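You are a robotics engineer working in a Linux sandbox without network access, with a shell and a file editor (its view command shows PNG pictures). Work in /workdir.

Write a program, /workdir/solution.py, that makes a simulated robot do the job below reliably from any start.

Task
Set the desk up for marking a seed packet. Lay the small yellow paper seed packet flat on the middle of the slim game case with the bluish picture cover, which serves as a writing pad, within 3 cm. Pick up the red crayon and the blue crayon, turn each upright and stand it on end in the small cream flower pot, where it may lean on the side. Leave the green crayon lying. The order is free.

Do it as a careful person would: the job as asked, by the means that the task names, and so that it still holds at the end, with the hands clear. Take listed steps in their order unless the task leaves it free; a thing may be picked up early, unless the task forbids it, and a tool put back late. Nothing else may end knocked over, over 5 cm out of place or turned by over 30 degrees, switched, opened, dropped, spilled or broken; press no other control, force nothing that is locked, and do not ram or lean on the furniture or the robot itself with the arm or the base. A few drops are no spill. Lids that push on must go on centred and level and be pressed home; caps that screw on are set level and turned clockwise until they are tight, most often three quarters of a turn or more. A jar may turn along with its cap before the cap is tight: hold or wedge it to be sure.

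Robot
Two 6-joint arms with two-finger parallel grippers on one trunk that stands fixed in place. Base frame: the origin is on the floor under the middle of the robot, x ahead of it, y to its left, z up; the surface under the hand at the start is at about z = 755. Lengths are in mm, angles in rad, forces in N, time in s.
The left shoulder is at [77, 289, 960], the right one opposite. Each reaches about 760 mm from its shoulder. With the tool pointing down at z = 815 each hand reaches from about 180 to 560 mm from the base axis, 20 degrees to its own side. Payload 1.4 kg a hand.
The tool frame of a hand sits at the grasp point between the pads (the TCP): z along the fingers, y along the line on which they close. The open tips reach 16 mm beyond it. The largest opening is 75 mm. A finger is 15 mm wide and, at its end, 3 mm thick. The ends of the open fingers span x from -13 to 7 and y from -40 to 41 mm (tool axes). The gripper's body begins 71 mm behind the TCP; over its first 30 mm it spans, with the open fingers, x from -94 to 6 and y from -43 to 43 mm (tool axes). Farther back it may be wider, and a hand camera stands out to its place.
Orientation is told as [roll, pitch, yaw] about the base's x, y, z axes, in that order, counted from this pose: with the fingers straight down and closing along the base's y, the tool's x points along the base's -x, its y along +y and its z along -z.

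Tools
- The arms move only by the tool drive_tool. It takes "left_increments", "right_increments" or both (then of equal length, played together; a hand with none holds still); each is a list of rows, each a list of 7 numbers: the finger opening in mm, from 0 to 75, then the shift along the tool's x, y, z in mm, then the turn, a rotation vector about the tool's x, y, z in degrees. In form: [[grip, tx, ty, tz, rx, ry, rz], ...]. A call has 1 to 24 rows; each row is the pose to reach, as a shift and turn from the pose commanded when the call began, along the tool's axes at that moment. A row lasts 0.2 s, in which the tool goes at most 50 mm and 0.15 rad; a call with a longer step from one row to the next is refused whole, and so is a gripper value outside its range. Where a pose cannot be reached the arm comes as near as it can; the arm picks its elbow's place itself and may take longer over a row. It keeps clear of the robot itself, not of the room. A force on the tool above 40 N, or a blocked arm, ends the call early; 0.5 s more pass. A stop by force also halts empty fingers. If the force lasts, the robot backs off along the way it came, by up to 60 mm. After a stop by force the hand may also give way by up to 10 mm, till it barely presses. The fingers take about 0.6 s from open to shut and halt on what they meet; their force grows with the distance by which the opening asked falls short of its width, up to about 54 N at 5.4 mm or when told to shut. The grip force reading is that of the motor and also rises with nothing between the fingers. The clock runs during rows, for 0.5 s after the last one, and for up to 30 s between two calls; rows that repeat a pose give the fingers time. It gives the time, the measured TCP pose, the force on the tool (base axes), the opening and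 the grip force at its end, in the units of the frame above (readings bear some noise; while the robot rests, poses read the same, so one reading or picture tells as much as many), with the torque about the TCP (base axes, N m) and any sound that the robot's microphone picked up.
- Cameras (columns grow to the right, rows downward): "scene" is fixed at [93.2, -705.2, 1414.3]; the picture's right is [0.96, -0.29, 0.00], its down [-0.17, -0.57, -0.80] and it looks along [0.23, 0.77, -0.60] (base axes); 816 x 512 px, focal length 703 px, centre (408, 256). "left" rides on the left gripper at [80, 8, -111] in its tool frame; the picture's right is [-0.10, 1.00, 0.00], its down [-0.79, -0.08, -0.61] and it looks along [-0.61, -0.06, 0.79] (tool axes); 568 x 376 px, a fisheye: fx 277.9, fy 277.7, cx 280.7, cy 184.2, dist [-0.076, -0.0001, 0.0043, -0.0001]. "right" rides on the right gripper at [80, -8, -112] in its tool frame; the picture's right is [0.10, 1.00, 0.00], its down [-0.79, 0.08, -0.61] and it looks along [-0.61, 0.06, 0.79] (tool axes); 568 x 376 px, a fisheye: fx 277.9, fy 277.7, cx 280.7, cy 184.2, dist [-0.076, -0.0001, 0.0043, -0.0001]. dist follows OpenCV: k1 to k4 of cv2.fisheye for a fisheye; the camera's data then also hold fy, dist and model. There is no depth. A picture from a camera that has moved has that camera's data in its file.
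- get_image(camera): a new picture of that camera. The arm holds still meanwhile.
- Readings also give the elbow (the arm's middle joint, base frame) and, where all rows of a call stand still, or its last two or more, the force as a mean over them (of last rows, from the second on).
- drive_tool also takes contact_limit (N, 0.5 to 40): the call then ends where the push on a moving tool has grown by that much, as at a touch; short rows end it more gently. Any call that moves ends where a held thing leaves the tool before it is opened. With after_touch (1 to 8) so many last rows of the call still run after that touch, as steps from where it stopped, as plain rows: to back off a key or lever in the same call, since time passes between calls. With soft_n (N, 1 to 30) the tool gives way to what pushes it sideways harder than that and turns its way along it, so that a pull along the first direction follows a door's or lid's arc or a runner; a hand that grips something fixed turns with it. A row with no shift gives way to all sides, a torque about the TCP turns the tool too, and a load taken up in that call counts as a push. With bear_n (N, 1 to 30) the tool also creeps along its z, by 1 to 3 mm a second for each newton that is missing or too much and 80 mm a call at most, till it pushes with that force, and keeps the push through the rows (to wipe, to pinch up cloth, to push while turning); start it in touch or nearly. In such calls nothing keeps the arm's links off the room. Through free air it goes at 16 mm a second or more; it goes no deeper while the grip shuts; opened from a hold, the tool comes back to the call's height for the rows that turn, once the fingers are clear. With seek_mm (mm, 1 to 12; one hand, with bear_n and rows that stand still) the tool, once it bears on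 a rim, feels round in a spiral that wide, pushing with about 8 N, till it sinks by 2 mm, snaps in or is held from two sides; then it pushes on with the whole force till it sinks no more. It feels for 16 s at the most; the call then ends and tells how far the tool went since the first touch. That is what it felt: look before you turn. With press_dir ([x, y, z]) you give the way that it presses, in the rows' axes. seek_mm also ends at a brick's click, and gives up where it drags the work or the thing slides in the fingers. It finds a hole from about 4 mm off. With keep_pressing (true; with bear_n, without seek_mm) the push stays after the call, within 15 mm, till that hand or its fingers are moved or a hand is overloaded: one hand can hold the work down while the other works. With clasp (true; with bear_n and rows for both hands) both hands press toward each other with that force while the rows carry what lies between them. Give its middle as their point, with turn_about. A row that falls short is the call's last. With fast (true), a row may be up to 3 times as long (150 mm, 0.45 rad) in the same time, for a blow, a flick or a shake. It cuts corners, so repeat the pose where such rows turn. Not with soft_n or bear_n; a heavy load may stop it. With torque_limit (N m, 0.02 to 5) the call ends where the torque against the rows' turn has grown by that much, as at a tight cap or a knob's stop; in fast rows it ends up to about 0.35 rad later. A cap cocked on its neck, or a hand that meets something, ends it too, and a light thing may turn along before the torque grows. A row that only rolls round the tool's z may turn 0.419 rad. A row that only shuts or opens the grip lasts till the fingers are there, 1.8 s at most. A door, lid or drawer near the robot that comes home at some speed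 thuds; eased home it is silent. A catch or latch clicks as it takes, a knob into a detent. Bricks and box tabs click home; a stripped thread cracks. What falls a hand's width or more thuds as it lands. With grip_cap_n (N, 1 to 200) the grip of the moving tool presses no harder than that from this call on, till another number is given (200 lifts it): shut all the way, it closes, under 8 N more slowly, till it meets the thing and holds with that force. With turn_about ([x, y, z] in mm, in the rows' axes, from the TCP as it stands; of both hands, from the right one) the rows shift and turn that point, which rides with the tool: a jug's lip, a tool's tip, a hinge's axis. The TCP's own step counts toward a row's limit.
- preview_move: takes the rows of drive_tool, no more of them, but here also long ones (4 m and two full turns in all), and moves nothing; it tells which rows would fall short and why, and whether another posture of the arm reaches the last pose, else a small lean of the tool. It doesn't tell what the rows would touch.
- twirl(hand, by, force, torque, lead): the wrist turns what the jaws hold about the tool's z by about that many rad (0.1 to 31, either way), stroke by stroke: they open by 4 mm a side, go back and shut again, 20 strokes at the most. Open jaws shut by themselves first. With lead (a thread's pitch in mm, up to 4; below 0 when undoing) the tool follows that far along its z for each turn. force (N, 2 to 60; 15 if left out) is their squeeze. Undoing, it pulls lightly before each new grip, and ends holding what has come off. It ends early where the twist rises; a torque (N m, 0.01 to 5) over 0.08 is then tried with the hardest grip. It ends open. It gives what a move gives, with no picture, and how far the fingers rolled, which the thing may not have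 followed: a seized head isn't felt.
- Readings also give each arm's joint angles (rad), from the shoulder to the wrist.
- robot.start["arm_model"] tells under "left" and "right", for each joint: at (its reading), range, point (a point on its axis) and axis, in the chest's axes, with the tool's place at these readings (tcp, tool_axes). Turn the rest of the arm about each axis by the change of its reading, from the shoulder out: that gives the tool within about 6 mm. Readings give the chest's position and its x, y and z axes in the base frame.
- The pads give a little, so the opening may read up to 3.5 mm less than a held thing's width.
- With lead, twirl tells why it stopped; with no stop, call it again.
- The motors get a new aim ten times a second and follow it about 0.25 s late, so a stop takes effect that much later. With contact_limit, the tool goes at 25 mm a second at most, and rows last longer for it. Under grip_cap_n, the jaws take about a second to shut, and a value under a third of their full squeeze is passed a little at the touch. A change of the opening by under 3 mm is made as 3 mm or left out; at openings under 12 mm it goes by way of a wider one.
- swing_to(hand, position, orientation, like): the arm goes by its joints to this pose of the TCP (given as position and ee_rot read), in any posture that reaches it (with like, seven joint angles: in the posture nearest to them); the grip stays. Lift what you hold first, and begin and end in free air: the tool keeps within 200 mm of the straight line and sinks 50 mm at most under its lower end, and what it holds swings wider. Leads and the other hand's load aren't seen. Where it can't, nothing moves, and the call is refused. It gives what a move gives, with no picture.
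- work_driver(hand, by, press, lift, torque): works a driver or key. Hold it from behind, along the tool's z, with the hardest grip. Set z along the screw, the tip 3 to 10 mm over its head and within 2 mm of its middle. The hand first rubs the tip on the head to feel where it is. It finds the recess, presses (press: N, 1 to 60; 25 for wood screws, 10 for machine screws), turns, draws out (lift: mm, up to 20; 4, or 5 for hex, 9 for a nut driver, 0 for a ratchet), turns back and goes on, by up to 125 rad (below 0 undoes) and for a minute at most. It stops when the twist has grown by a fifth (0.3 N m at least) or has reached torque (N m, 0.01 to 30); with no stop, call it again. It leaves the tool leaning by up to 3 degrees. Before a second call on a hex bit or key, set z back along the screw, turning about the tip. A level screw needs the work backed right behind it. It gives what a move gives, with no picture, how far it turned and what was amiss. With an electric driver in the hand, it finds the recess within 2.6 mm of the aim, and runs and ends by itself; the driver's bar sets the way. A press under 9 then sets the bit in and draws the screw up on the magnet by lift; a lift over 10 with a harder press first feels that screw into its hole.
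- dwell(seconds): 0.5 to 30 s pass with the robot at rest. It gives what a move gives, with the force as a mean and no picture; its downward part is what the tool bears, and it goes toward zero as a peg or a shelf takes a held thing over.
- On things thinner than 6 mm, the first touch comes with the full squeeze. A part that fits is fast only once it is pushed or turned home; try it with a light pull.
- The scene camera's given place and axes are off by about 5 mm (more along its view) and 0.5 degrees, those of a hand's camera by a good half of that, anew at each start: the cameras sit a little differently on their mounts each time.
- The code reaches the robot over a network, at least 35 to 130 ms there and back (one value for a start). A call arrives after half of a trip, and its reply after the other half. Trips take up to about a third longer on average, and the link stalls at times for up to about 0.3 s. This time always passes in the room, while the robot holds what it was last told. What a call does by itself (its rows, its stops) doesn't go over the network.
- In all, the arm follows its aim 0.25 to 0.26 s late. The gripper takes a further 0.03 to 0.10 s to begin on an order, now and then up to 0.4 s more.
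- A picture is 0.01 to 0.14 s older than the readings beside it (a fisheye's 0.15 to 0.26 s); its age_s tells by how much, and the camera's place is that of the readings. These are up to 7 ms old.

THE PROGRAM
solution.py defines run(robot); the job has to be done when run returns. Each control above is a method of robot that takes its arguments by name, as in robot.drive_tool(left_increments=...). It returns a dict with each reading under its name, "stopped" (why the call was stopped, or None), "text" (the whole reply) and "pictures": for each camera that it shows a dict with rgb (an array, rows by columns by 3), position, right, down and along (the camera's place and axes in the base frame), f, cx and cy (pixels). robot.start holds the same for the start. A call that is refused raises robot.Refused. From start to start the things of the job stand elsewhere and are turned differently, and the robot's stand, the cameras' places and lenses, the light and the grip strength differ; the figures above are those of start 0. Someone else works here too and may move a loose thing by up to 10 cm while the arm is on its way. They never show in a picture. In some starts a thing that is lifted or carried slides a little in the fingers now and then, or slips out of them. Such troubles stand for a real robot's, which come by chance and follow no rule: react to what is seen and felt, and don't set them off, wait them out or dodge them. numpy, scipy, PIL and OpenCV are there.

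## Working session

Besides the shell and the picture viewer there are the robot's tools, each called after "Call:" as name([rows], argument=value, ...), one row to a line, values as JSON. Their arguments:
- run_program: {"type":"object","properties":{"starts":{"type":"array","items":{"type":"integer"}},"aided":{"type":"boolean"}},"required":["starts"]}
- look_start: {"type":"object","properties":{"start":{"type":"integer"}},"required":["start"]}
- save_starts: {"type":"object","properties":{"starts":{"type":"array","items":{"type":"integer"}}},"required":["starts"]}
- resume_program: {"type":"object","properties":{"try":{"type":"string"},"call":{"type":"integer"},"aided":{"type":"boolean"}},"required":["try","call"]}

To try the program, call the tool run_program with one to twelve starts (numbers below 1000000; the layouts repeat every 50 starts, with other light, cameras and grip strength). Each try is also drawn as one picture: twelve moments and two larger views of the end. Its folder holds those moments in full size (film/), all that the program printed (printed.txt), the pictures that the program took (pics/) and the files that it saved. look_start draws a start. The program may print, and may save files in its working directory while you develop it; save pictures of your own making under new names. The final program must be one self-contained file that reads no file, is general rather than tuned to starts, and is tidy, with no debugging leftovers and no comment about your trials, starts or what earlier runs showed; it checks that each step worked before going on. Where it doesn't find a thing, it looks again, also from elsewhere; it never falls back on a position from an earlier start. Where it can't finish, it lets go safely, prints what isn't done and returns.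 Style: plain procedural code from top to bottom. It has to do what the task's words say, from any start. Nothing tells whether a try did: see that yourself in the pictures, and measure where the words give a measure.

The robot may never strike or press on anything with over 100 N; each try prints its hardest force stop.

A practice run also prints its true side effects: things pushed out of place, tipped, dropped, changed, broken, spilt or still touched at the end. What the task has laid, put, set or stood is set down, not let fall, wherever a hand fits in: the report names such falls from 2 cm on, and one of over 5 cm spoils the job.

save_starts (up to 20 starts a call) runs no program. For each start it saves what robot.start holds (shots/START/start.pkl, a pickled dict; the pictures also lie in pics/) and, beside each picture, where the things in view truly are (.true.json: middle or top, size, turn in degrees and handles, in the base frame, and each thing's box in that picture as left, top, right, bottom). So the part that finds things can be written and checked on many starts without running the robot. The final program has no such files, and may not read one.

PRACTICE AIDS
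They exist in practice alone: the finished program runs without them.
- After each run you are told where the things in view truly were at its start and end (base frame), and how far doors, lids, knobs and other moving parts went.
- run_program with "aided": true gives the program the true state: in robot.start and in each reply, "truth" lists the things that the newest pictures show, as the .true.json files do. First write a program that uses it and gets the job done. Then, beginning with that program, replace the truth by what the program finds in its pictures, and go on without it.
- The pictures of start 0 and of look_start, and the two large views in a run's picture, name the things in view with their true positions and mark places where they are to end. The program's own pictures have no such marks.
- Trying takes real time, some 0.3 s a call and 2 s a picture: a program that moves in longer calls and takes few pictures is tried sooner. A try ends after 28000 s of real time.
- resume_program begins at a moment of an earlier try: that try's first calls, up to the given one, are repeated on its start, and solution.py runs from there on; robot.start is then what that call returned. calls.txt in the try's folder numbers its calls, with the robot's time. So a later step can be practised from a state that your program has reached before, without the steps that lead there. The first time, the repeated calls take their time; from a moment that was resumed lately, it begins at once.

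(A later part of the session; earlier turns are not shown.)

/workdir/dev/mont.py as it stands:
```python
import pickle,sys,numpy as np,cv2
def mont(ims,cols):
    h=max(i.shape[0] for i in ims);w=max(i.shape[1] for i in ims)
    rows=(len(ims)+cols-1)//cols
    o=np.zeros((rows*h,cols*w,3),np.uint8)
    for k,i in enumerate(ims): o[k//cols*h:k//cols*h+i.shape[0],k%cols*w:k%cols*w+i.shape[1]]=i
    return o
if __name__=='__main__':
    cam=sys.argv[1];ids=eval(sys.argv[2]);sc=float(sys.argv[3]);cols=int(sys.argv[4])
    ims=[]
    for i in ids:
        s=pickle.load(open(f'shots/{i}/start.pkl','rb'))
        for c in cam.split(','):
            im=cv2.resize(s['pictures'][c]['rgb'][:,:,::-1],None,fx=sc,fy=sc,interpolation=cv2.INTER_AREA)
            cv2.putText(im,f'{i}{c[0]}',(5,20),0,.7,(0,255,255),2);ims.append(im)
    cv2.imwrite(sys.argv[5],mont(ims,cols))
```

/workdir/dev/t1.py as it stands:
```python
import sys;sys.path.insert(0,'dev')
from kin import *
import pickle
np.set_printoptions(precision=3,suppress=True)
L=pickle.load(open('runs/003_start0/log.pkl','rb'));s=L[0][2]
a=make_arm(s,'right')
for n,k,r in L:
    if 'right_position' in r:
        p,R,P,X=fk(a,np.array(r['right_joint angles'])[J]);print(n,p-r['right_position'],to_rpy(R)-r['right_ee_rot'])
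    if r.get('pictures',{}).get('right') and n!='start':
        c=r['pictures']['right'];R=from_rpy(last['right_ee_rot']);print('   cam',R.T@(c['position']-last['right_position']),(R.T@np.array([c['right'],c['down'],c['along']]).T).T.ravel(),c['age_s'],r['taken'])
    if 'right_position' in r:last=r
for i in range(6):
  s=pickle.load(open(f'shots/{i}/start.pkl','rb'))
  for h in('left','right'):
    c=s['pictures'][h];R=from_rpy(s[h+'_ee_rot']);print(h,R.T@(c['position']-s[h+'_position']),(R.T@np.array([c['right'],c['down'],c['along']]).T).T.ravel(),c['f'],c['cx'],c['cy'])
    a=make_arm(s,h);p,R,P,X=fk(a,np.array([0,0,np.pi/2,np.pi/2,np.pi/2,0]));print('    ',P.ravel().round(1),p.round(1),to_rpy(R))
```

```bash
cd /workdir && cat src/d_move.py src/e_task.py
```

```text
# ---------------------------------------------------------------- moving and looking

def drive(robot, world, side, way, pace=36.0, rest=0):
    """Moves an arm through these joint angles, by at most pace mm a row. Returns why it stopped, or None.

    The rows count from where the arm is read to be, so a further call takes up what this one leaves.
    """
    arm = world["arms"][side]
    way = np.vstack([world["joints"][side], way])
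    tools = forward(arm, np.concatenate(np.linspace(way[:-1], way[1:], 80, axis=1)))
    shifts, turns = step_between(tools[:-1], tools[1:])
    progress = np.r_[0, np.cumsum(np.maximum(np.linalg.norm(shifts, axis=1) / pace, np.linalg.norm(turns, axis=1) / 0.11))]
    marks = np.linspace(0, progress[-1], int(progress[-1]) + 2)[1:]
    here, tools = tools[0], tools[np.r_[np.searchsorted(progress, marks), [-1] * rest].astype(int)]
    for first in range(0, len(tools), 24):
        shifts, turns = step_between(here, tools[first:first + 24])
        rows = np.c_[np.full(len(shifts), world["grip"][side]), shifts, np.degrees(turns)]
        reply = robot.drive_tool(**{side + "_increments": rows.tolist()})
        note_readings(world, reply)
        if reply["stopped"]:
            return reply["stopped"]
        here = tools[first + len(rows) - 1]
    return None


def move(robot, world, side, tool, pace=12.0, rest=0):
    """A short, straight move to a true pose of the tool."""
    return drive(robot, world, side, reach(world, side, tool)[0], pace, rest)


def travel(robot, world, side, joints):
    """A long move over the things on the desk. Tells whether the arm got there."""
    for _ in range(2):
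        stopped = drive(robot, world, side, plan_way(world, side, joints), rest=1)
        if not stopped and near_to(true_tool(world, side), true_tool(world, side, joints), 22, 0.12):
            return True
        if stopped and world["held"] and not holding(world, side):
            break
    return False


def stand_still(robot, world, side, rows, **limits):
    increments = [[world["grip"][side]] + [0] * 6] * rows
    note_readings(world, robot.drive_tool(**{side + "_increments": increments}, **limits))


def set_grip(robot, world, side, opening, squeeze=200):
    world["grip"][side] = opening
    stand_still(robot, world, side, 2, grip_cap_n=squeeze)


def holding(world, side):
    width = SIZES[world["held"]][1]
    return width - 5.5 < world["opening"][side] < width + 4


def park(robot, world, side):
    """Puts an arm out of the other's way, high over its own side of the desk."""
    sign = SIDES[side]
    joints = reach(world, side, pose(tool_axes(-0.7 * sign, 0.1), [235, 440 * sign, 1000]))[0]
    if np.abs(joints - world["joints"][side]).max() > 0.15:
        travel(robot, world, side, joints)


def make_room(robot, world, side):
    park(robot, world, "left" if side == "right" else "right")


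def nearer_arm(point):
    return "left" if point[1] > 0 else "right"


def look(robot, world, camera):
    return study(world, camera, robot.get_image(camera=camera)["pictures"][camera])


def look_at(robot, world, side, point, near=None, tilts=STEEP + SLANTED):
    """Takes a picture of a point from a clear view, or from where the arm is if it has none."""
    joints = plan_view(world, side, point, world["joints"][side] if near is None else near, tilts)
    if joints is not None:
        make_room(robot, world, side)
        travel(robot, world, side, joints)
    return look(robot, world, side)


def find(robot, world, name, arm=None):
    """Looks for a thing, first where it was and then all over the desk. Tells whether it was seen."""
    world["lost"].add(name)
    points = [[x, y, DESK] for y in (0, -220, 200) for x in (420, 260, 600)]
    if name in world["found"]:
        points = [thing_pose(world, name)[:3, 3]] * 2 + points
    look(robot, world, "scene")
    for count, point in enumerate(points):
        if name in world["lost"]:
            side = arm or (nearer_arm(point) if abs(point[1]) > 150 else list(SIDES)[count % 2])
            look_at(robot, world, side, point, tilts=SLANTED if count % 2 else STEEP)
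    if name in world["lost"]:
        for side in SIDES:
            park(robot, world, side)
        look(robot, world, "scene")
    return name not in world["lost"]


def approach(robot, world, side, tool, heights):
    """Comes down over a pose in steps, each of which takes up the error that the last one left."""
    return not any(move(robot, world, side, shifted(tool, height * Z)) for height in heights)


def touch_down(robot, world, side, tool, rows):
    """Lets the tool sink until it bears lightly on something. Returns how far above the pose that is."""
    down = forward(world["arms"][side], world["joints"][side])[:3, :3].T @ -Z
    stand_still(robot, world, side, rows, bear_n=1.5, press_dir=down.tolist())
    return true_tool(world, side)[2, 3] - tool[2, 3]


def rise(robot, world, side, height):
    """Goes straight up. The joints' friction may swallow much of a first, short lift."""
    goal = shifted(true_tool(world, side), height * Z)
    for _ in range(2):
        if true_tool(world, side)[2, 3] < goal[2, 3] - 12:
            move(robot, world, side, goal, pace=14.0, rest=1)

# ---------------------------------------------------------------- the job

def let_go(robot, world, side, opening, doubt=THING_DOUBT):
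    """Opens the fingers. The thing is then taken to lie, within this doubt, under where it was held."""
    name = world["held"]
    forget(world["state"], world["spread"], name, place_of(true_tool(world, side) @ world["in_hand"]), doubt)
    world["held"] = None
    set_grip(robot, world, side, opening)


def see_again(robot, world, side, name):
    """Makes sure where a thing under the hand lies. Tells whether it is still in that hand's view."""
    if name in look(robot, world, side)["seen"]:
        return True
    find(robot, world, name)
    return False


def come_over(robot, world, name, side, grasp):
    """Brings the open hand over a thing. Returns the tool's pose for the grasp, or None if a new plan is needed."""
    make_room(robot, world, side)
    world["grip"][side] = OPENING[name]
    planned = thing_pose(world, name) @ grasp
    if not travel(robot, world, side, reach(world, side, shifted(planned, HOVER * Z))[0]):
        world["failed"].append((side, planned))
        return None
    for _ in range(3):
        if not see_again(robot, world, side, name):
            return None
        tool = thing_pose(world, name) @ grasp
        if not near_to(planned, tool, 25, 0.2):
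            return None
        if np.linalg.norm((true_tool(world, side) - tool)[:2, 3]) < 12:
            break
        move(robot, world, side, shifted(tool, HOVER * Z), rest=1)
    return tool


def pick_up(robot, world, name, side, grasp):
    """Takes a lying thing and lifts it. Tells whether it is in the fingers."""
    tool = come_over(robot, world, name, side, grasp)
    if tool is None:
        return False
    if approach(robot, world, side, tool, (28, 19, 13, 9)):
        above = touch_down(robot, world, side, tool, 8)
        aside = step_between(tool, true_tool(world, side))[0][1]
        print(f"DEV touch above {above:.1f} aside {aside:.1f}")
        if above < 12 and abs(aside) < 7:
            set_grip(robot, world, side, 0, SQUEEZE[name])
            along = (np.linalg.inv(thing_pose(world, name)) @ true_tool(world, side))[0, 3] - grasp[0, 3]
            world["held"], world["in_hand"] = name, np.linalg.inv(shifted(grasp, along * X))
            world["taken_at"] = true_tool(world, side)
            if holding(world, side):
                rise(robot, world, side, HOVER)
            if holding(world, side):
                measure_in_hand(world, look(robot, world, side))
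                return True
            let_go(robot, world, side, OPENING[name])
    world["failed"].append((side, tool))
    rise(robot, world, side, tool[2, 3] + HOVER - true_tool(world, side)[2, 3])
    see_again(robot, world, side, name)
    return False


def lay_down(robot, world, side, tool):
    """Sets the held thing down under the hand and lets go. Tells whether it stayed in the fingers till then."""
    name = world["held"]
    if not approach(robot, world, side, tool, (24, 12)):
        return False
    above = touch_down(robot, world, side, tool, 12)
    print(f"DEV lay above {above:.1f}")
    let_go(robot, world, side, OPENING[name], doubt=(10, 10, 0.2))
    rise(robot, world, side, HOVER + 10)
    see_again(robot, world, side, name)
    return True


def lay_aside(robot, world, side):
    """Lays the held thing on a free spot from which it is easier to take to its goal, or else back."""
    name = world["held"]
    costs, tools = spot_costs(world, side, name, np.linalg.inv(world["in_hand"])[None], handy_spots(world, name))
    choices = [tools[0, costs.argmin()]] if np.isfinite(costs).any() else []
    for tool in [*choices, world["taken_at"]]:
        if holding(world, side) and travel(robot, world, side, reach(world, side, shifted(tool, HOVER * Z))[0]):
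            look(robot, world, side)
            if lay_down(robot, world, side, tool):
                return


def best_goal(world, side):
    """The tool's pose for letting the held thing go at its goal, or None."""
    costs, tools = goal_costs(world, side, world["held"], np.linalg.inv(world["in_hand"])[None])
    costs = costs[0] + 0.5 * np.linalg.norm(reach(world, side, tools[0])[0] - world["joints"][side], axis=1)
    return tools[0, costs.argmin()] if np.isfinite(costs.min()) else None


def carry_to_goal(robot, world, side):
    """Brings the held thing over its goal as just seen. Returns the tool's pose for letting go, or None."""
    goal = GOALS[world["held"]]
    in_view = False
    for _ in range(8):
        tool = best_goal(world, side)
        if tool is None or goal in world["lost"] or not holding(world, side):
            return None
        over = shifted(tool, (POT_HOVER if goal == "pot" else HOVER) * Z)
        if in_view and near_to(true_tool(world, side), over, 25, 0.35):
            return tool
        if in_view:
            if not travel(robot, world, side, reach(world, side, over)[0]):
                world["failed"].append((side, tool))
            look(robot, world, "scene")
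            view = look(robot, world, side)
        else:
            view = look_at(robot, world, side, thing_pose(world, goal)[:3, 3], reach(world, side, over)[0])
        measure_in_hand(world, view)
        in_view = goal in view["seen"] or in_view and hides_wood(world, view, goal) \
            or holding(world, side) and find(robot, world, goal, side)
    return None


def stand_in_pot(robot, world, side, tool):
    """Lowers the held crayon till it stands in the pot, lets go and draws the fingers back."""
    name = world["held"]
    if not approach(robot, world, side, tool, (POT_HOVER - 14, 50, 25, 10)):
        return
    above = touch_down(robot, world, side, tool, 7)
    print(f"DEV pot above {above:.1f}")
    let_go(robot, world, side, 22)
    world["lost"].add(name)
    move(robot, world, side, true_tool(world, side) @ pose(place=[-10, 0, -45]), pace=8.0)
    rise(robot, world, side, 40)


def check_pot(robot, world, side):
    """Looks into the pot and notes which of the crayons that don't lie on the desk stand in it."""
    missing, potted = world["lost"] & {"red", "blue"}, {}
    for tilts in (STEEP, SLANTED, STEEP):
        view = look_at(robot, world, side, thing_pose(world, "pot")[:3, 3], tilts=tilts)
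        if "pot" not in view["seen"]:
            find(robot, world, "pot")
            continue
        for name in missing:
            toward = crayon_in_pot(world, view, name)
            if toward is not None:
                potted[name] = toward
        if missing & world["lost"] <= set(potted):
            break
    world["potted"] = potted


def check_case(robot, world, side):
    """Looks whether the packet lies on the middle of the case."""
    seen = look_at(robot, world, side, thing_pose(world, "case")[:3, 3])["seen"]
    both = all(name in seen or find(robot, world, name) for name in ("case", "packet"))
    offset = np.linalg.norm((thing_pose(world, "packet") - thing_pose(world, "case"))[:2, 3])
    world["laid"] = both and offset < 20


def put_away(robot, world, name):
    """One go at bringing a thing to its goal, or to a handier spot first."""
    if not all(thing not in world["lost"] or find(robot, world, thing) for thing in (GOALS[name], name)):
        if GOALS[name] == "pot" and "pot" not in world["lost"]:
            check_pot(robot, world, nearer_arm(world["state"][PART["pot"]]))
        return
    plan = plan_pick(world, name)
    print("DEV plan", name, plan and (plan[0], plan[2]), world["dev_plan"])
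    if plan is None:
        world["lost"].add(name)
        return
    side, grasp, direct = plan
    if not pick_up(robot, world, name, side, grasp):
        return
    tool = carry_to_goal(robot, world, side) if direct else None
    if tool is not None and name == "packet":
        if lay_down(robot, world, side, tool):
            check_case(robot, world, side)
    elif tool is not None:
        stand_in_pot(robot, world, side, tool)
    if world["held"] and holding(world, side):
        lay_aside(robot, world, side)
    free_hand(robot, world, side)
    if name in world["lost"] and GOALS[name] == "pot":
        check_pot(robot, world, side)


def free_hand(robot, world, side):
    """Ends a hold that has gone wrong. What is still in the fingers is lowered till it rests."""
    name = world["held"]
    if name:
        for _ in range(4):
            if holding(world, side):
                touch_down(robot, world, side, true_tool(world, side), 24)
        let_go(robot, world, side, OPENING[name])
        world["lost"].add(name)
        rise(robot, world, side, HOVER)


def left_to_do(world):
    return [name for name in GOALS if not (world["laid"] if name == "packet" else name in world["potted"])]


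def do_job(robot, world):
    for camera in ("scene", *SIDES):
        study(world, camera, robot.start["pictures"][camera])
    for side in SIDES:
        park(robot, world, side)
    look(robot, world, "scene")
    for name in SIZES:
        if name in world["lost"]:
            find(robot, world, name)
    while left_to_do(world):
        name = min(left_to_do(world), key=world["tries"].get)
        if world["tries"][name] == MOST_TRIES:
            return
        world["tries"][name] += 1
        put_away(robot, world, name)
        if not left_to_do(world):
            check_case(robot, world, nearer_arm(world["state"][PART["case"]]))
            check_pot(robot, world, nearer_arm(world["state"][PART["pot"]]))


def run(robot):
    world = new_world(robot.start)
    try:
        do_job(robot, world)
    except robot.Refused as refusal:
        print("The robot refused a move:", refusal)
        for side in SIDES:
            if world["grip"][side] == 0:
                free_hand(robot, world, side)
    for side in SIDES:
        park(robot, world, side)
    for name in left_to_do(world):
        print("Not done:", "the seed packet isn't on the middle of the game case." if name == "packet"
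              else f"the {name} crayon doesn't stand in the flower pot.")
```

```bash
cd /workdir && cat dev/hook.py dev/snap.py dev/load.py dev/show.py dev/t_pics.py dev/brief.sh dev/t_plan.py dev/t_shots.py; cat /tmp/t1.py; ls runs shots | head -80
```

```text
# ======== dev hook
import pickle as _pk, traceback as _tb, time as _tm
_run, _study, _meas = run, study, measure_in_hand
_LOG, _IMS, _NOW = [], [], {'t': 0, 'n': 0}
_OUT = open('log.txt', 'w'); _print = print
def print(*a):
    _print(*a, file=_OUT); _OUT.flush()
    if a and str(a[0]).startswith(('EXC', 'Not done', 'The robot', 'END')): _print(*a)
np.set_printoptions(precision=1, suppress=True, linewidth=220)
_TN = {'packet': 'seed packet', 'case': 'game case', 'pot': 'flower pot', 'red': 'crayon', 'blue': 'crayon', 'green': 'crayon'}
def _desc(T):
    h, l, t = Rotation.from_matrix(T[:3, :3] @ DOWN).as_euler('ZXY', degrees=True); return f"{T[:3,3]} h{h:.0f} t{-t:.0f} l{l:.1f}"
def study(world, camera, picture):
    _NOW['w'] = world
    pre = None if camera == 'scene' else true_tool(world, camera)
    v = _study(world, camera, picture)
    ch = '' if pre is None else np.r_[(true_tool(world, camera) - pre)[:3, 3], np.degrees(step_between(pre, true_tool(world, camera))[1])]
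    lab = ' '.join(f"{n[:3]}{x['cover']:.2f}{'' if n in v['seen'] else 'X'}" for n, x in v['sightings'].items() if x)
    print(f"  [pic {len(_IMS)}] {camera[0]} {lab} cost {world['dev'][0]:.0f}", world['dev'][1] or '', ch)
    o = picture['rgb'][:, :, ::-1].copy()
    for n, s in v['sightings'].items():
        if s:
            for u in to_pixels(picture, apply(np.linalg.inv(v['pose']) @ thing_pose(world, n), s['points'])): cv2.circle(o, tuple(int(a) for a in u.round()), 0, (0, 255, 0) if n in v['seen'] else (0, 0, 255))
    cv2.putText(o, f"{len(_IMS)} t{_NOW['t']:.0f} {lab}", (3, o.shape[0] - 8), 0, .5, (0, 255, 255), 1); _IMS.append(o)
    for t in _NOW.pop('truth', []):
        if t['name'] in _TN.values():
            k = (t['name'], tuple(t['centre']), t.get('yaw'), t.get('tilt'))
            if k not in _NOW.setdefault('seen', set()): _NOW['seen'].add(k); print('      TRUTH', *k)
    return v
def measure_in_hand(world, view):
    pre = world['in_hand']; _meas(world, view); f = view['in_hand']; d = step_between(pre, world['in_hand'])
    print('      in hand', f and f"cover {f['cover']:.2f} share {f['share']:.2f} strain {f['strain']:.1f}", d[0], np.degrees(d[1]))
    if f:
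        for u in to_pixels(view['picture'], apply(np.linalg.inv(view['pose']) @ f['pose'], f['points'])): cv2.circle(_IMS[-1], tuple(int(a) for a in u.round()), 0, (255, 255, 0))
class _Spy:
    def __init__(s, r): s.r = r; s.start = r.start; s.Refused = r.Refused; _LOG.append(('start', {}, r.start)); _NOW['truth'] = r.start.get('truth', [])
    def __getattr__(s, name):
        def call(**k):
            import sys
            r = getattr(s.r, name)(**k); _LOG.append((name, k, r)); _NOW['n'] += 1
            if name == 'get_image': _NOW['truth'] = r.get('truth', [])
            elif 'time' in r:
                _NOW['t'] = r['time']; f = sys._getframe(1); st = []
                while f and len(st) < 5 and f.f_code.co_name not in ('run', 'do_job'): st.append(f.f_code.co_name); f = f.f_back
                for h in SIDES:
                    if h + '_increments' in k:
                        w = _NOW['w']; T = true_tool(w, h, np.array(r[h + '_joint angles'])[JOINTS])
                        print(f"#{_NOW['n']} t{r['time']:.0f} {h[0]} {'<'.join(x for x in st if x not in ('drive', 'move', 'put_away', 'stand_still'))} n{len(k[h + '_increments'])} {_desc(T)} o{r[h + '_opening']} g{r[h + '_gripper_force']} F{r[h + '_contact_force']}", ('STOP ' + r['stopped'][:70]) if r['stopped'] else '', 'SOUND ' + r['text'][r['text'].find('sound'):][:80] if 'sound' in r['text'] else '', 'SHORT ' + r['text'][r['text'].find('(row'):][:70] if 'short' in r['text'] else '')
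            return r
        return call
def run(robot):
    try: _run(_Spy(robot))
    except Exception: print('EXCEPTION', _tb.format_exc())
    w = _NOW['w']; print('END', w['tries'], 'failed', len(w['failed']), 'cpu', round(_tm.process_time()))
    _pk.dump(_LOG, open('log.pkl', 'wb')); _pk.dump([cv2.imencode('.jpg', o, [1, 92])[1] for o in _IMS], open('ims.pkl', 'wb'))
"""snap(dir) -> list of (world_before, camera, picture, truth) by replaying the run's own solution.py on its log"""
import pickle,os,copy,types,glob,sys,tempfile
def snap(d):
    d=os.path.abspath(glob.glob('/workdir/runs/'+d)[0]);f=d+'/snap.pkl';L=pickle.load(open(d+'/log.pkl','rb'))
    pics=[(c,L[0][2]['pictures'][c],L[0][2].get('truth')) for c in('scene','left','right')]+[(k['camera'],r['pictures'][k['camera']],r.get('truth')) for n,k,r in L if n=='get_image']
    if not os.path.exists(f):
        M=types.ModuleType('M');exec(open(d+'/solution.py').read().split('# ======== dev hook')[0],M.__dict__);M.print=lambda *a:None
        W=[];st=M.study
        def study(w,c,p): W.append(copy.deepcopy(w));return st(w,c,p)
        M.study=study
        class R:
            start=L[0][2];i=0
            class Refused(Exception):pass
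            def __getattr__(s,n):
                def call(**k):
                    R.i+=1;assert L[R.i][0]==n,(R.i,n);return L[R.i][2]
                return call
        try: M.run(R())
        except Exception as e: print('replay ended',repr(e))
        for w in W: w['heights']=w['heights'].astype('uint8')
        pickle.dump(W,open(f,'wb'))
    W=pickle.load(open(f,'rb'))
    for w in W: w['heights']=w['heights'].astype(float)
    return [(w,*p) for w,p in zip(W,pics)]
import types,glob,sys
sys.path.insert(0,'/workdir/dev')
S=types.ModuleType('S')
exec(compile(''.join(open(f).read() for f in sorted(glob.glob('/workdir/src/*.py'))),'/tmp/all.py','exec'),S.__dict__)
open('/tmp/all.py','w').write(''.join(open(f).read() for f in sorted(glob.glob('/workdir/src/*.py'))))
import numpy as np,cv2,pickle
np.set_printoptions(precision=1,suppress=True,linewidth=220)
TN={'packet':'seed packet','case':'game case','pot':'flower pot','red':'crayon','blue':'crayon','green':'crayon'}
def err(world,name,T):
    x=world['state'][S.PART[name]];c=[t for t in T if t['name']==TN[name]]
    if not c: return np.full(3,np.nan)
    t=min(c,key=lambda t:np.hypot(*(x[:2]-t['centre'][:2])));per=360 if TN[name]=='crayon' else 180
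    return np.r_[x[:2]-t['centre'][:2],0 if name=='pot' else (np.degrees(x[2])-t['yaw']+per/2)%per-per/2]
def draw(world,view,picture,label=''):
    o=picture['rgb'][:,:,::-1].copy()
    if view:
        o[view['hidden']]//=2
        for n,s in view['sightings'].items():
            if not s: continue
            for u in S.to_pixels(picture,S.apply(np.linalg.inv(view['pose'])@S.thing_pose(world,n),s['points'])): cv2.circle(o,tuple(int(v) for v in u.round()),0,(0,255,0) if n in view['seen'] else (0,0,255))
        label+=' '+' '.join(f"{n[:3]}{s['cover']:.2f}{'' if n in view['seen'] else 'X'}" for n,s in view['sightings'].items() if s)
    cv2.putText(o,label,(3,o.shape[0]-8),0,.45,(0,255,255),1)
    return o
import sys,pickle,cv2,glob;sys.path.insert(0,'/workdir/dev')
from mont import mont
d=glob.glob('/workdir/runs/'+sys.argv[1])[0];I=pickle.load(open(d+'/ims.pkl','rb'));ids=eval(sys.argv[2]) if len(sys.argv)>2 else range(len(I))
cols=int(sys.argv[3]) if len(sys.argv)>3 else 3;w=min(568,1800//cols) if cols>2 else 852
cv2.imwrite('/tmp/a.png',mont([cv2.resize(cv2.imdecode(I[i],1),(w,w*376//568),interpolation=cv2.INTER_AREA) for i in ids if i<len(I)],cols))
from load import *
from mont import mont
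# replay study on a log, with held/in_hand unknown; shows masks for chosen picture ids
d=glob.glob('/workdir/runs/'+sys.argv[1])[0];L=pickle.load(open(d+'/log.pkl','rb'));ids=eval(sys.argv[2]);mk=sys.argv[3].split(',')
w=S.new_world(L[0][2]);D=[];i=0
P=[(c,L[0][2]['pictures'][c],None) for c in('scene','left','right')];last=None
for n,k,r in L[1:]:
    if 'right_position' in r: last=r
    if n=='get_image': P.append((k['camera'],r['pictures'][k['camera']],last))
for i,(c,p,r) in enumerate(P):
    if r: S.note_readings(w,r)
    if i>max(ids): break
    w['held']='packet' if c!='scene' and 40<w['opening'][c]<48 else None
    if c!='scene' and w['opening'][c]<10: w['potted']={'red':0,'blue':0}
    v=S.study(w,c,p);w['potted']={}
    if i in ids:
        o=draw(w,v,p,str(i));m=np.zeros_like(o)
        for k,col in zip(mk,[(0,255,255),(255,0,0),(0,80,160),(255,255,255),(0,0,255)]): m[v['masks'][k]]=col
        D+=[cv2.resize(o,(568,376)),cv2.resize(m,(568,376))]
cv2.imwrite('/tmp/a.png',mont(D,4) if len(D)>4 else mont(D,2))
for d in runs/$1*; do echo "== $d"; grep -E "DEV|SHORT|STOP|SOUND|find|free_hand|EXC|Not done|cost [0-9]+ \{" $d/log.txt | grep -v "pic [012]\]" | sed 's/np.float64//g; s/np\.//g' | cut -c1-${2:-150}; done
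from load import *
from summ import truth
import time
from kin import to_rpy
def desc(T):
    h,l,t=S.Rotation.from_matrix(T[:3,:3]@S.DOWN).as_euler('ZXY',degrees=True);return f"{T[:3,3].round()} h{h:.0f} t{-t:.0f} l{l:.0f}"
for i in eval(sys.argv[1]):
    s=pickle.load(open(f'shots/{i}/start.pkl','rb'));T=truth(i);w=S.new_world(s)
    for c in('scene','left','right'): S.study(w,c,s['pictures'][c])
    cr=[t for t in T if t['name']=='crayon']
    for n in S.SIZES:
        c=[t for t in T if t['name']==TN[n]]
        if n in w['found']: t=min(c,key=lambda t:np.hypot(*(w['state'][S.PART[n]][:2]-t['centre'][:2])))
        else: t=c[S.CRAYONS.index(n) if n in S.CRAYONS else 0]
        w['state'][S.PART[n]]=[*t['centre'][:2],np.radians(t['yaw'])];w['found'].add(n);w['heights'][S.footprint(w,n,25)]=0
    if len(sys.argv)>2:
        P=S.map_places();w['heights'][((P[:,1]>-190)&(P[:,1]<380)&(P[:,0]<760)).reshape(S.MAP_SHAPE)]=0
    print('==',i,'pot',w['state'][S.PART['pot']][:2],'case',w['state'][S.PART['case']][:2])
    for n in('red','blue','packet'):
        t0=time.time();p=S.plan_pick(w,n);x=w['state'][S.PART[n]];line=f"  {n:6s} {x[:2]} {np.degrees(x[2]):.0f} costs {np.array(w['dev_plan'])} {time.time()-t0:.1f}s "
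        if p:
            side,g,direct=p;line+=side+' '+desc(S.thing_pose(w,n)@g)
            c,tl=S.goal_costs(w,side,n,g[None]) if direct else S.spot_costs(w,side,n,g[None],S.handy_spots(w,n))
            line+=(' -> ' if direct else ' RELAY ')+desc(tl[0,c.argmin()])+f' {c.min():.1f}'
        print(line)
        if n!='packet': w['potted'][n]=1. if n=='red' else 0.
from load import *
from summ import truth
from mont import mont
import time
D=[]
for i in eval(sys.argv[1]):
    s=pickle.load(open(f'shots/{i}/start.pkl','rb'));T=truth(i);w=S.new_world(s);t0=time.time();line=''
    for c in('scene','left','right'):
        v=S.study(w,c,s['pictures'][c]);D.append(cv2.resize(draw(w,v,s['pictures'][c],f'{i}'),(568,376),interpolation=cv2.INTER_AREA))
        line+=f" | {c[0]}: "+' '.join(f"{n[:3]}{x['cover']:.2f}{'' if n in v['seen'] else 'X'}" for n,x in v['sightings'].items() if x)
    print(i,line,f'{time.time()-t0:.1f}s');print('     ',*[f"{n[:3]}{err(w,n,T)}" if n in w['found'] else f'NO-{n}' for n in S.SIZES])
cv2.imwrite('/tmp/a.png',mont(D[:12],3))
import sys;sys.path.insert(0,'/workdir/dev')
from load import *
from snap import snap
import copy
def dbg(run,i,name):
    w,c,p,T=snap(run)[i];w=copy.deepcopy(w)
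    if c!='scene': S.fade_errors(w,c)
    v=S.make_view(w,c,p);ss={n:S.sight(w,v,n) for n in S.SIZES if n!=w['held'] and n not in w['potted']};ss={n:s for n,s in ss.items() if s}
    print(run,i,'state',w['state'][S.PART[name]]*[1,1,57.3],np.sqrt(np.diag(w['spread']))[S.PART[name]],w['tip_votes'])
    for n,s in ss.items(): print('  ',n,s['place']*[1,1,57.3],'z',round(s['pose'][2,3],1),{k:round(float(s[k]),2) for k in('cover','share','strain','noise','tip_vote') if k in s})
    if name in ss:
        for lab,a,b in(('keep',ss,set()),('moved',ss,{name}),('drop',{n:s for n,s in ss.items() if n!=name},set()),('alone',{name:ss[name]},set()),('alone moved',{name:ss[name]},{name})):
            a={n:s for n,s in a.items() if n!='green'}
            r=S.fuse(w,c,a,b);print('     ',lab,round(r[0],1),r[1][S.PART[name]]*[1,1,57.3])
dbg('009_start6',12,'blue');dbg('009_start6',13,'blue');dbg('009_start0',4,'red');dbg('009_start3',9,'pot');dbg('009_start3',20,'case');dbg('009_start3',19,'case');dbg('009_start8',22,'packet')
runs:
003_start0
004_start1
004_start16
004_start2
005_start1
006_start33
007_start0
007_start1
007_start2
008_start0
009_start0
009_start3
009_start6
009_start8

shots:
0
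1
10
11
12
13
14
15
16
17
18
19
2
20
21
22
23
24
25
26
27
28
29
3
30
31
32
33
34
4
5
6
7
8
9
```

View /workdir/start0/pics/000_scene.png

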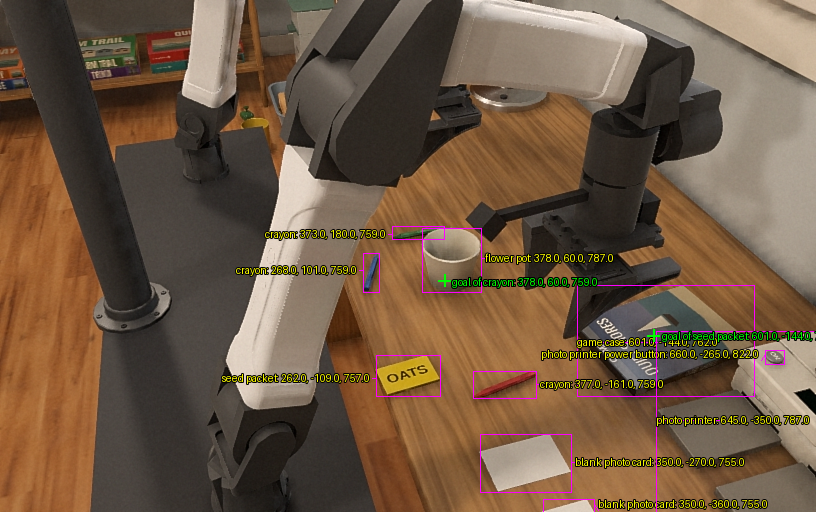

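```bash
cd /workdir && python3 /tmp/t1.py; python3 dev/show.py 009_start3 "[9,19,20,24,26,40,78,12,15]" 3
```

```text
009_start6 12 state [202.8  80.  232.1] [4.7 4.7 0. ] {'red': 20, 'blue': 20, 'green': 20}
   blue [ 208.4   65.3 -128.6] z 761.4 {'cover': 0.88, 'share': 1.0, 'strain': 0.26, 'noise': 2.76, 'tip_vote': 133.08}
   green [191.2 508.2 178.3] z 764.2 {'cover': 0.37, 'share': 0.9, 'strain': 0.47, 'noise': 3.78, 'tip_vote': 4.84}
   packet [ 244.4 -147.9  -43.6] z 750.6 {'cover': 0.59, 'share': 1.0, 'strain': 0.67, 'noise': 0.74}
   case [564.6   1.   13. ] z 749.5 {'cover': 0.95, 'share': 0.82, 'strain': 1.02, 'noise': 0.92}
      keep 80.8 [201.7  73.6 232.1]
      moved 6.6 [ 210.4   66.6 -128.3]
      drop 5.6 [202.7  79.2 232.1]
      alone 7.2 [200.6  76.8 231.7]
      alone moved 0.2 [ 208.8   66.3 -128.5]
009_start6 13 state [ 210.4   66.6 -128.3] [4.5 4.4 0. ] {'red': 20, 'blue': 20, 'green': 20}
   blue [ 219.7    8.9 -135.8] z 762.6 {'cover': 0.87, 'share': 1.0, 'strain': 0.44, 'noise': 1.35, 'tip_vote': 159.18}
   green [189.1 513.2 179.7] z 761.8 {'cover': 0.31, 'share': 1.0, 'strain': 0.24, 'noise': 1.06, 'tip_vote': 0.0}
   packet [ 245.4 -145.1  -43.8] z 754.6 {'cover': 0.61, 'share': 1.0, 'strain': 0.33, 'noise': 1.08}
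   case [564.3   3.9  12.9] z 756.4 {'cover': 0.94, 'share': 0.88, 'strain': 0.54, 'noise': 0.99}
      keep 7161.5 [ 163.8   37.5 -137. ]
      moved 2.7 [ 220.6    8.4 -136. ]
      drop 2.5 [ 210.    66.8 -128.4]
      alone 935.4 [ 187.2   59.5 -132.8]
      alone moved 0.1 [ 220.2    8.4 -136. ]
009_start0 4 state [ 381.5 -161.7 -170.7] [4.7 5.  0. ] {'red': 20, 'blue': 20, 'green': np.float64(0.5010984367676912)}
   blue [279.6 109.9  63.8] z 758.5 {'cover': 0.49, 'share': 1.0, 'strain': 0.19, 'noise': 1.39, 'tip_vote': 14.24}
   packet [ 273.9 -109.1    4. ] z 761.4 {'cover': 0.53, 'share': 1.0, 'strain': 0.35, 'noise': 0.47}
   pot [393.3  58.  109.7] z 794.3 {'cover': 0.39, 'share': 0.91, 'strain': 0.71, 'noise': 10.94}
009_start3 9 state [521.8  27.6 -80.9] [4.7 5.  0. ] {'red': 20, 'blue': 20, 'green': 20}
   pot [523.3  26.4 -14.8] z 790.6 {'cover': 0.95, 'share': 1.0, 'strain': 0.32, 'noise': 1.55}
      keep 291.3 [523.7  28.2 -48.1]
      moved 0.3 [521.8  25.7 -14.7]
      drop 0.0 [521.8  27.6 -80.9]
      alone 291.3 [523.7  28.2 -48.1]
      alone moved 0.3 [521.8  25.7 -14.7]
009_start3 20 state [705.4 -93.8  74.1] [4.6 5.2 0. ] {'red': 20, 'blue': 20, 'green': 20}
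   case [ 732.7 -134.8  -18.2] z 755.3 {'cover': 0.87, 'share': 0.52, 'strain': 2.32, 'noise': 0.51}
      keep 1118.4 [ 714.5 -102.6   70.9]
      moved 5.2 [ 759.4 -150.5  -16.2]
      drop 0.0 [705.4 -93.8  74.1]
      alone 1118.4 [ 714.5 -102.6   70.9]
      alone moved 5.2 [ 759.4 -150.5  -16.2]
009_start3 19 state [705.5 -93.9  74.1] [4.6 5.2 0. ] {'red': 20, 'blue': 20, 'green': 20}
   case [744.9 -76.  -14.5] z 747.0 {'cover': 0.61, 'share': 0.56, 'strain': 2.8, 'noise': 0.7}
   pot [520.2  26.6 -18.7] z 788.6 {'cover': 0.76, 'share': 0.94, 'strain': 0.2, 'noise': 3.96}
      keep 5002.0 [ 738.3 -128.    76.3]
      moved 26.6 [733.  -68.6 -15.5]
      drop 0.8 [705.4 -93.8  74.1]
      alone 3865.7 [ 740.7 -136.8   75.4]
      alone moved 19.4 [746.3 -74.7 -15.5]
009_start8 22 state [ 216.7 -287.8  -87.6] [4.9 4.5 0. ] {'red': 20, 'blue': 20, 'green': 20}
   packet [ 218.2 -289.   -87.4] z 759.5 {'cover': 1.0, 'share': 1.0, 'strain': 0.56, 'noise': 1.7}
   case [ 391.8 -390.8  -47.5] z 764.1 {'cover': 0.81, 'share': 0.32, 'strain': 0.17, 'noise': 0.87}
      keep 3.0 [ 216.8 -288.4  -87.5]
      moved 2.6 [ 217.  -289.3  -87.1]
      drop 0.3 [ 216.7 -287.8  -87.6]
      alone 2.6 [ 216.5 -288.4  -87.6]
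      alone moved 1.0 [ 218.4 -296.8  -87.3]
```

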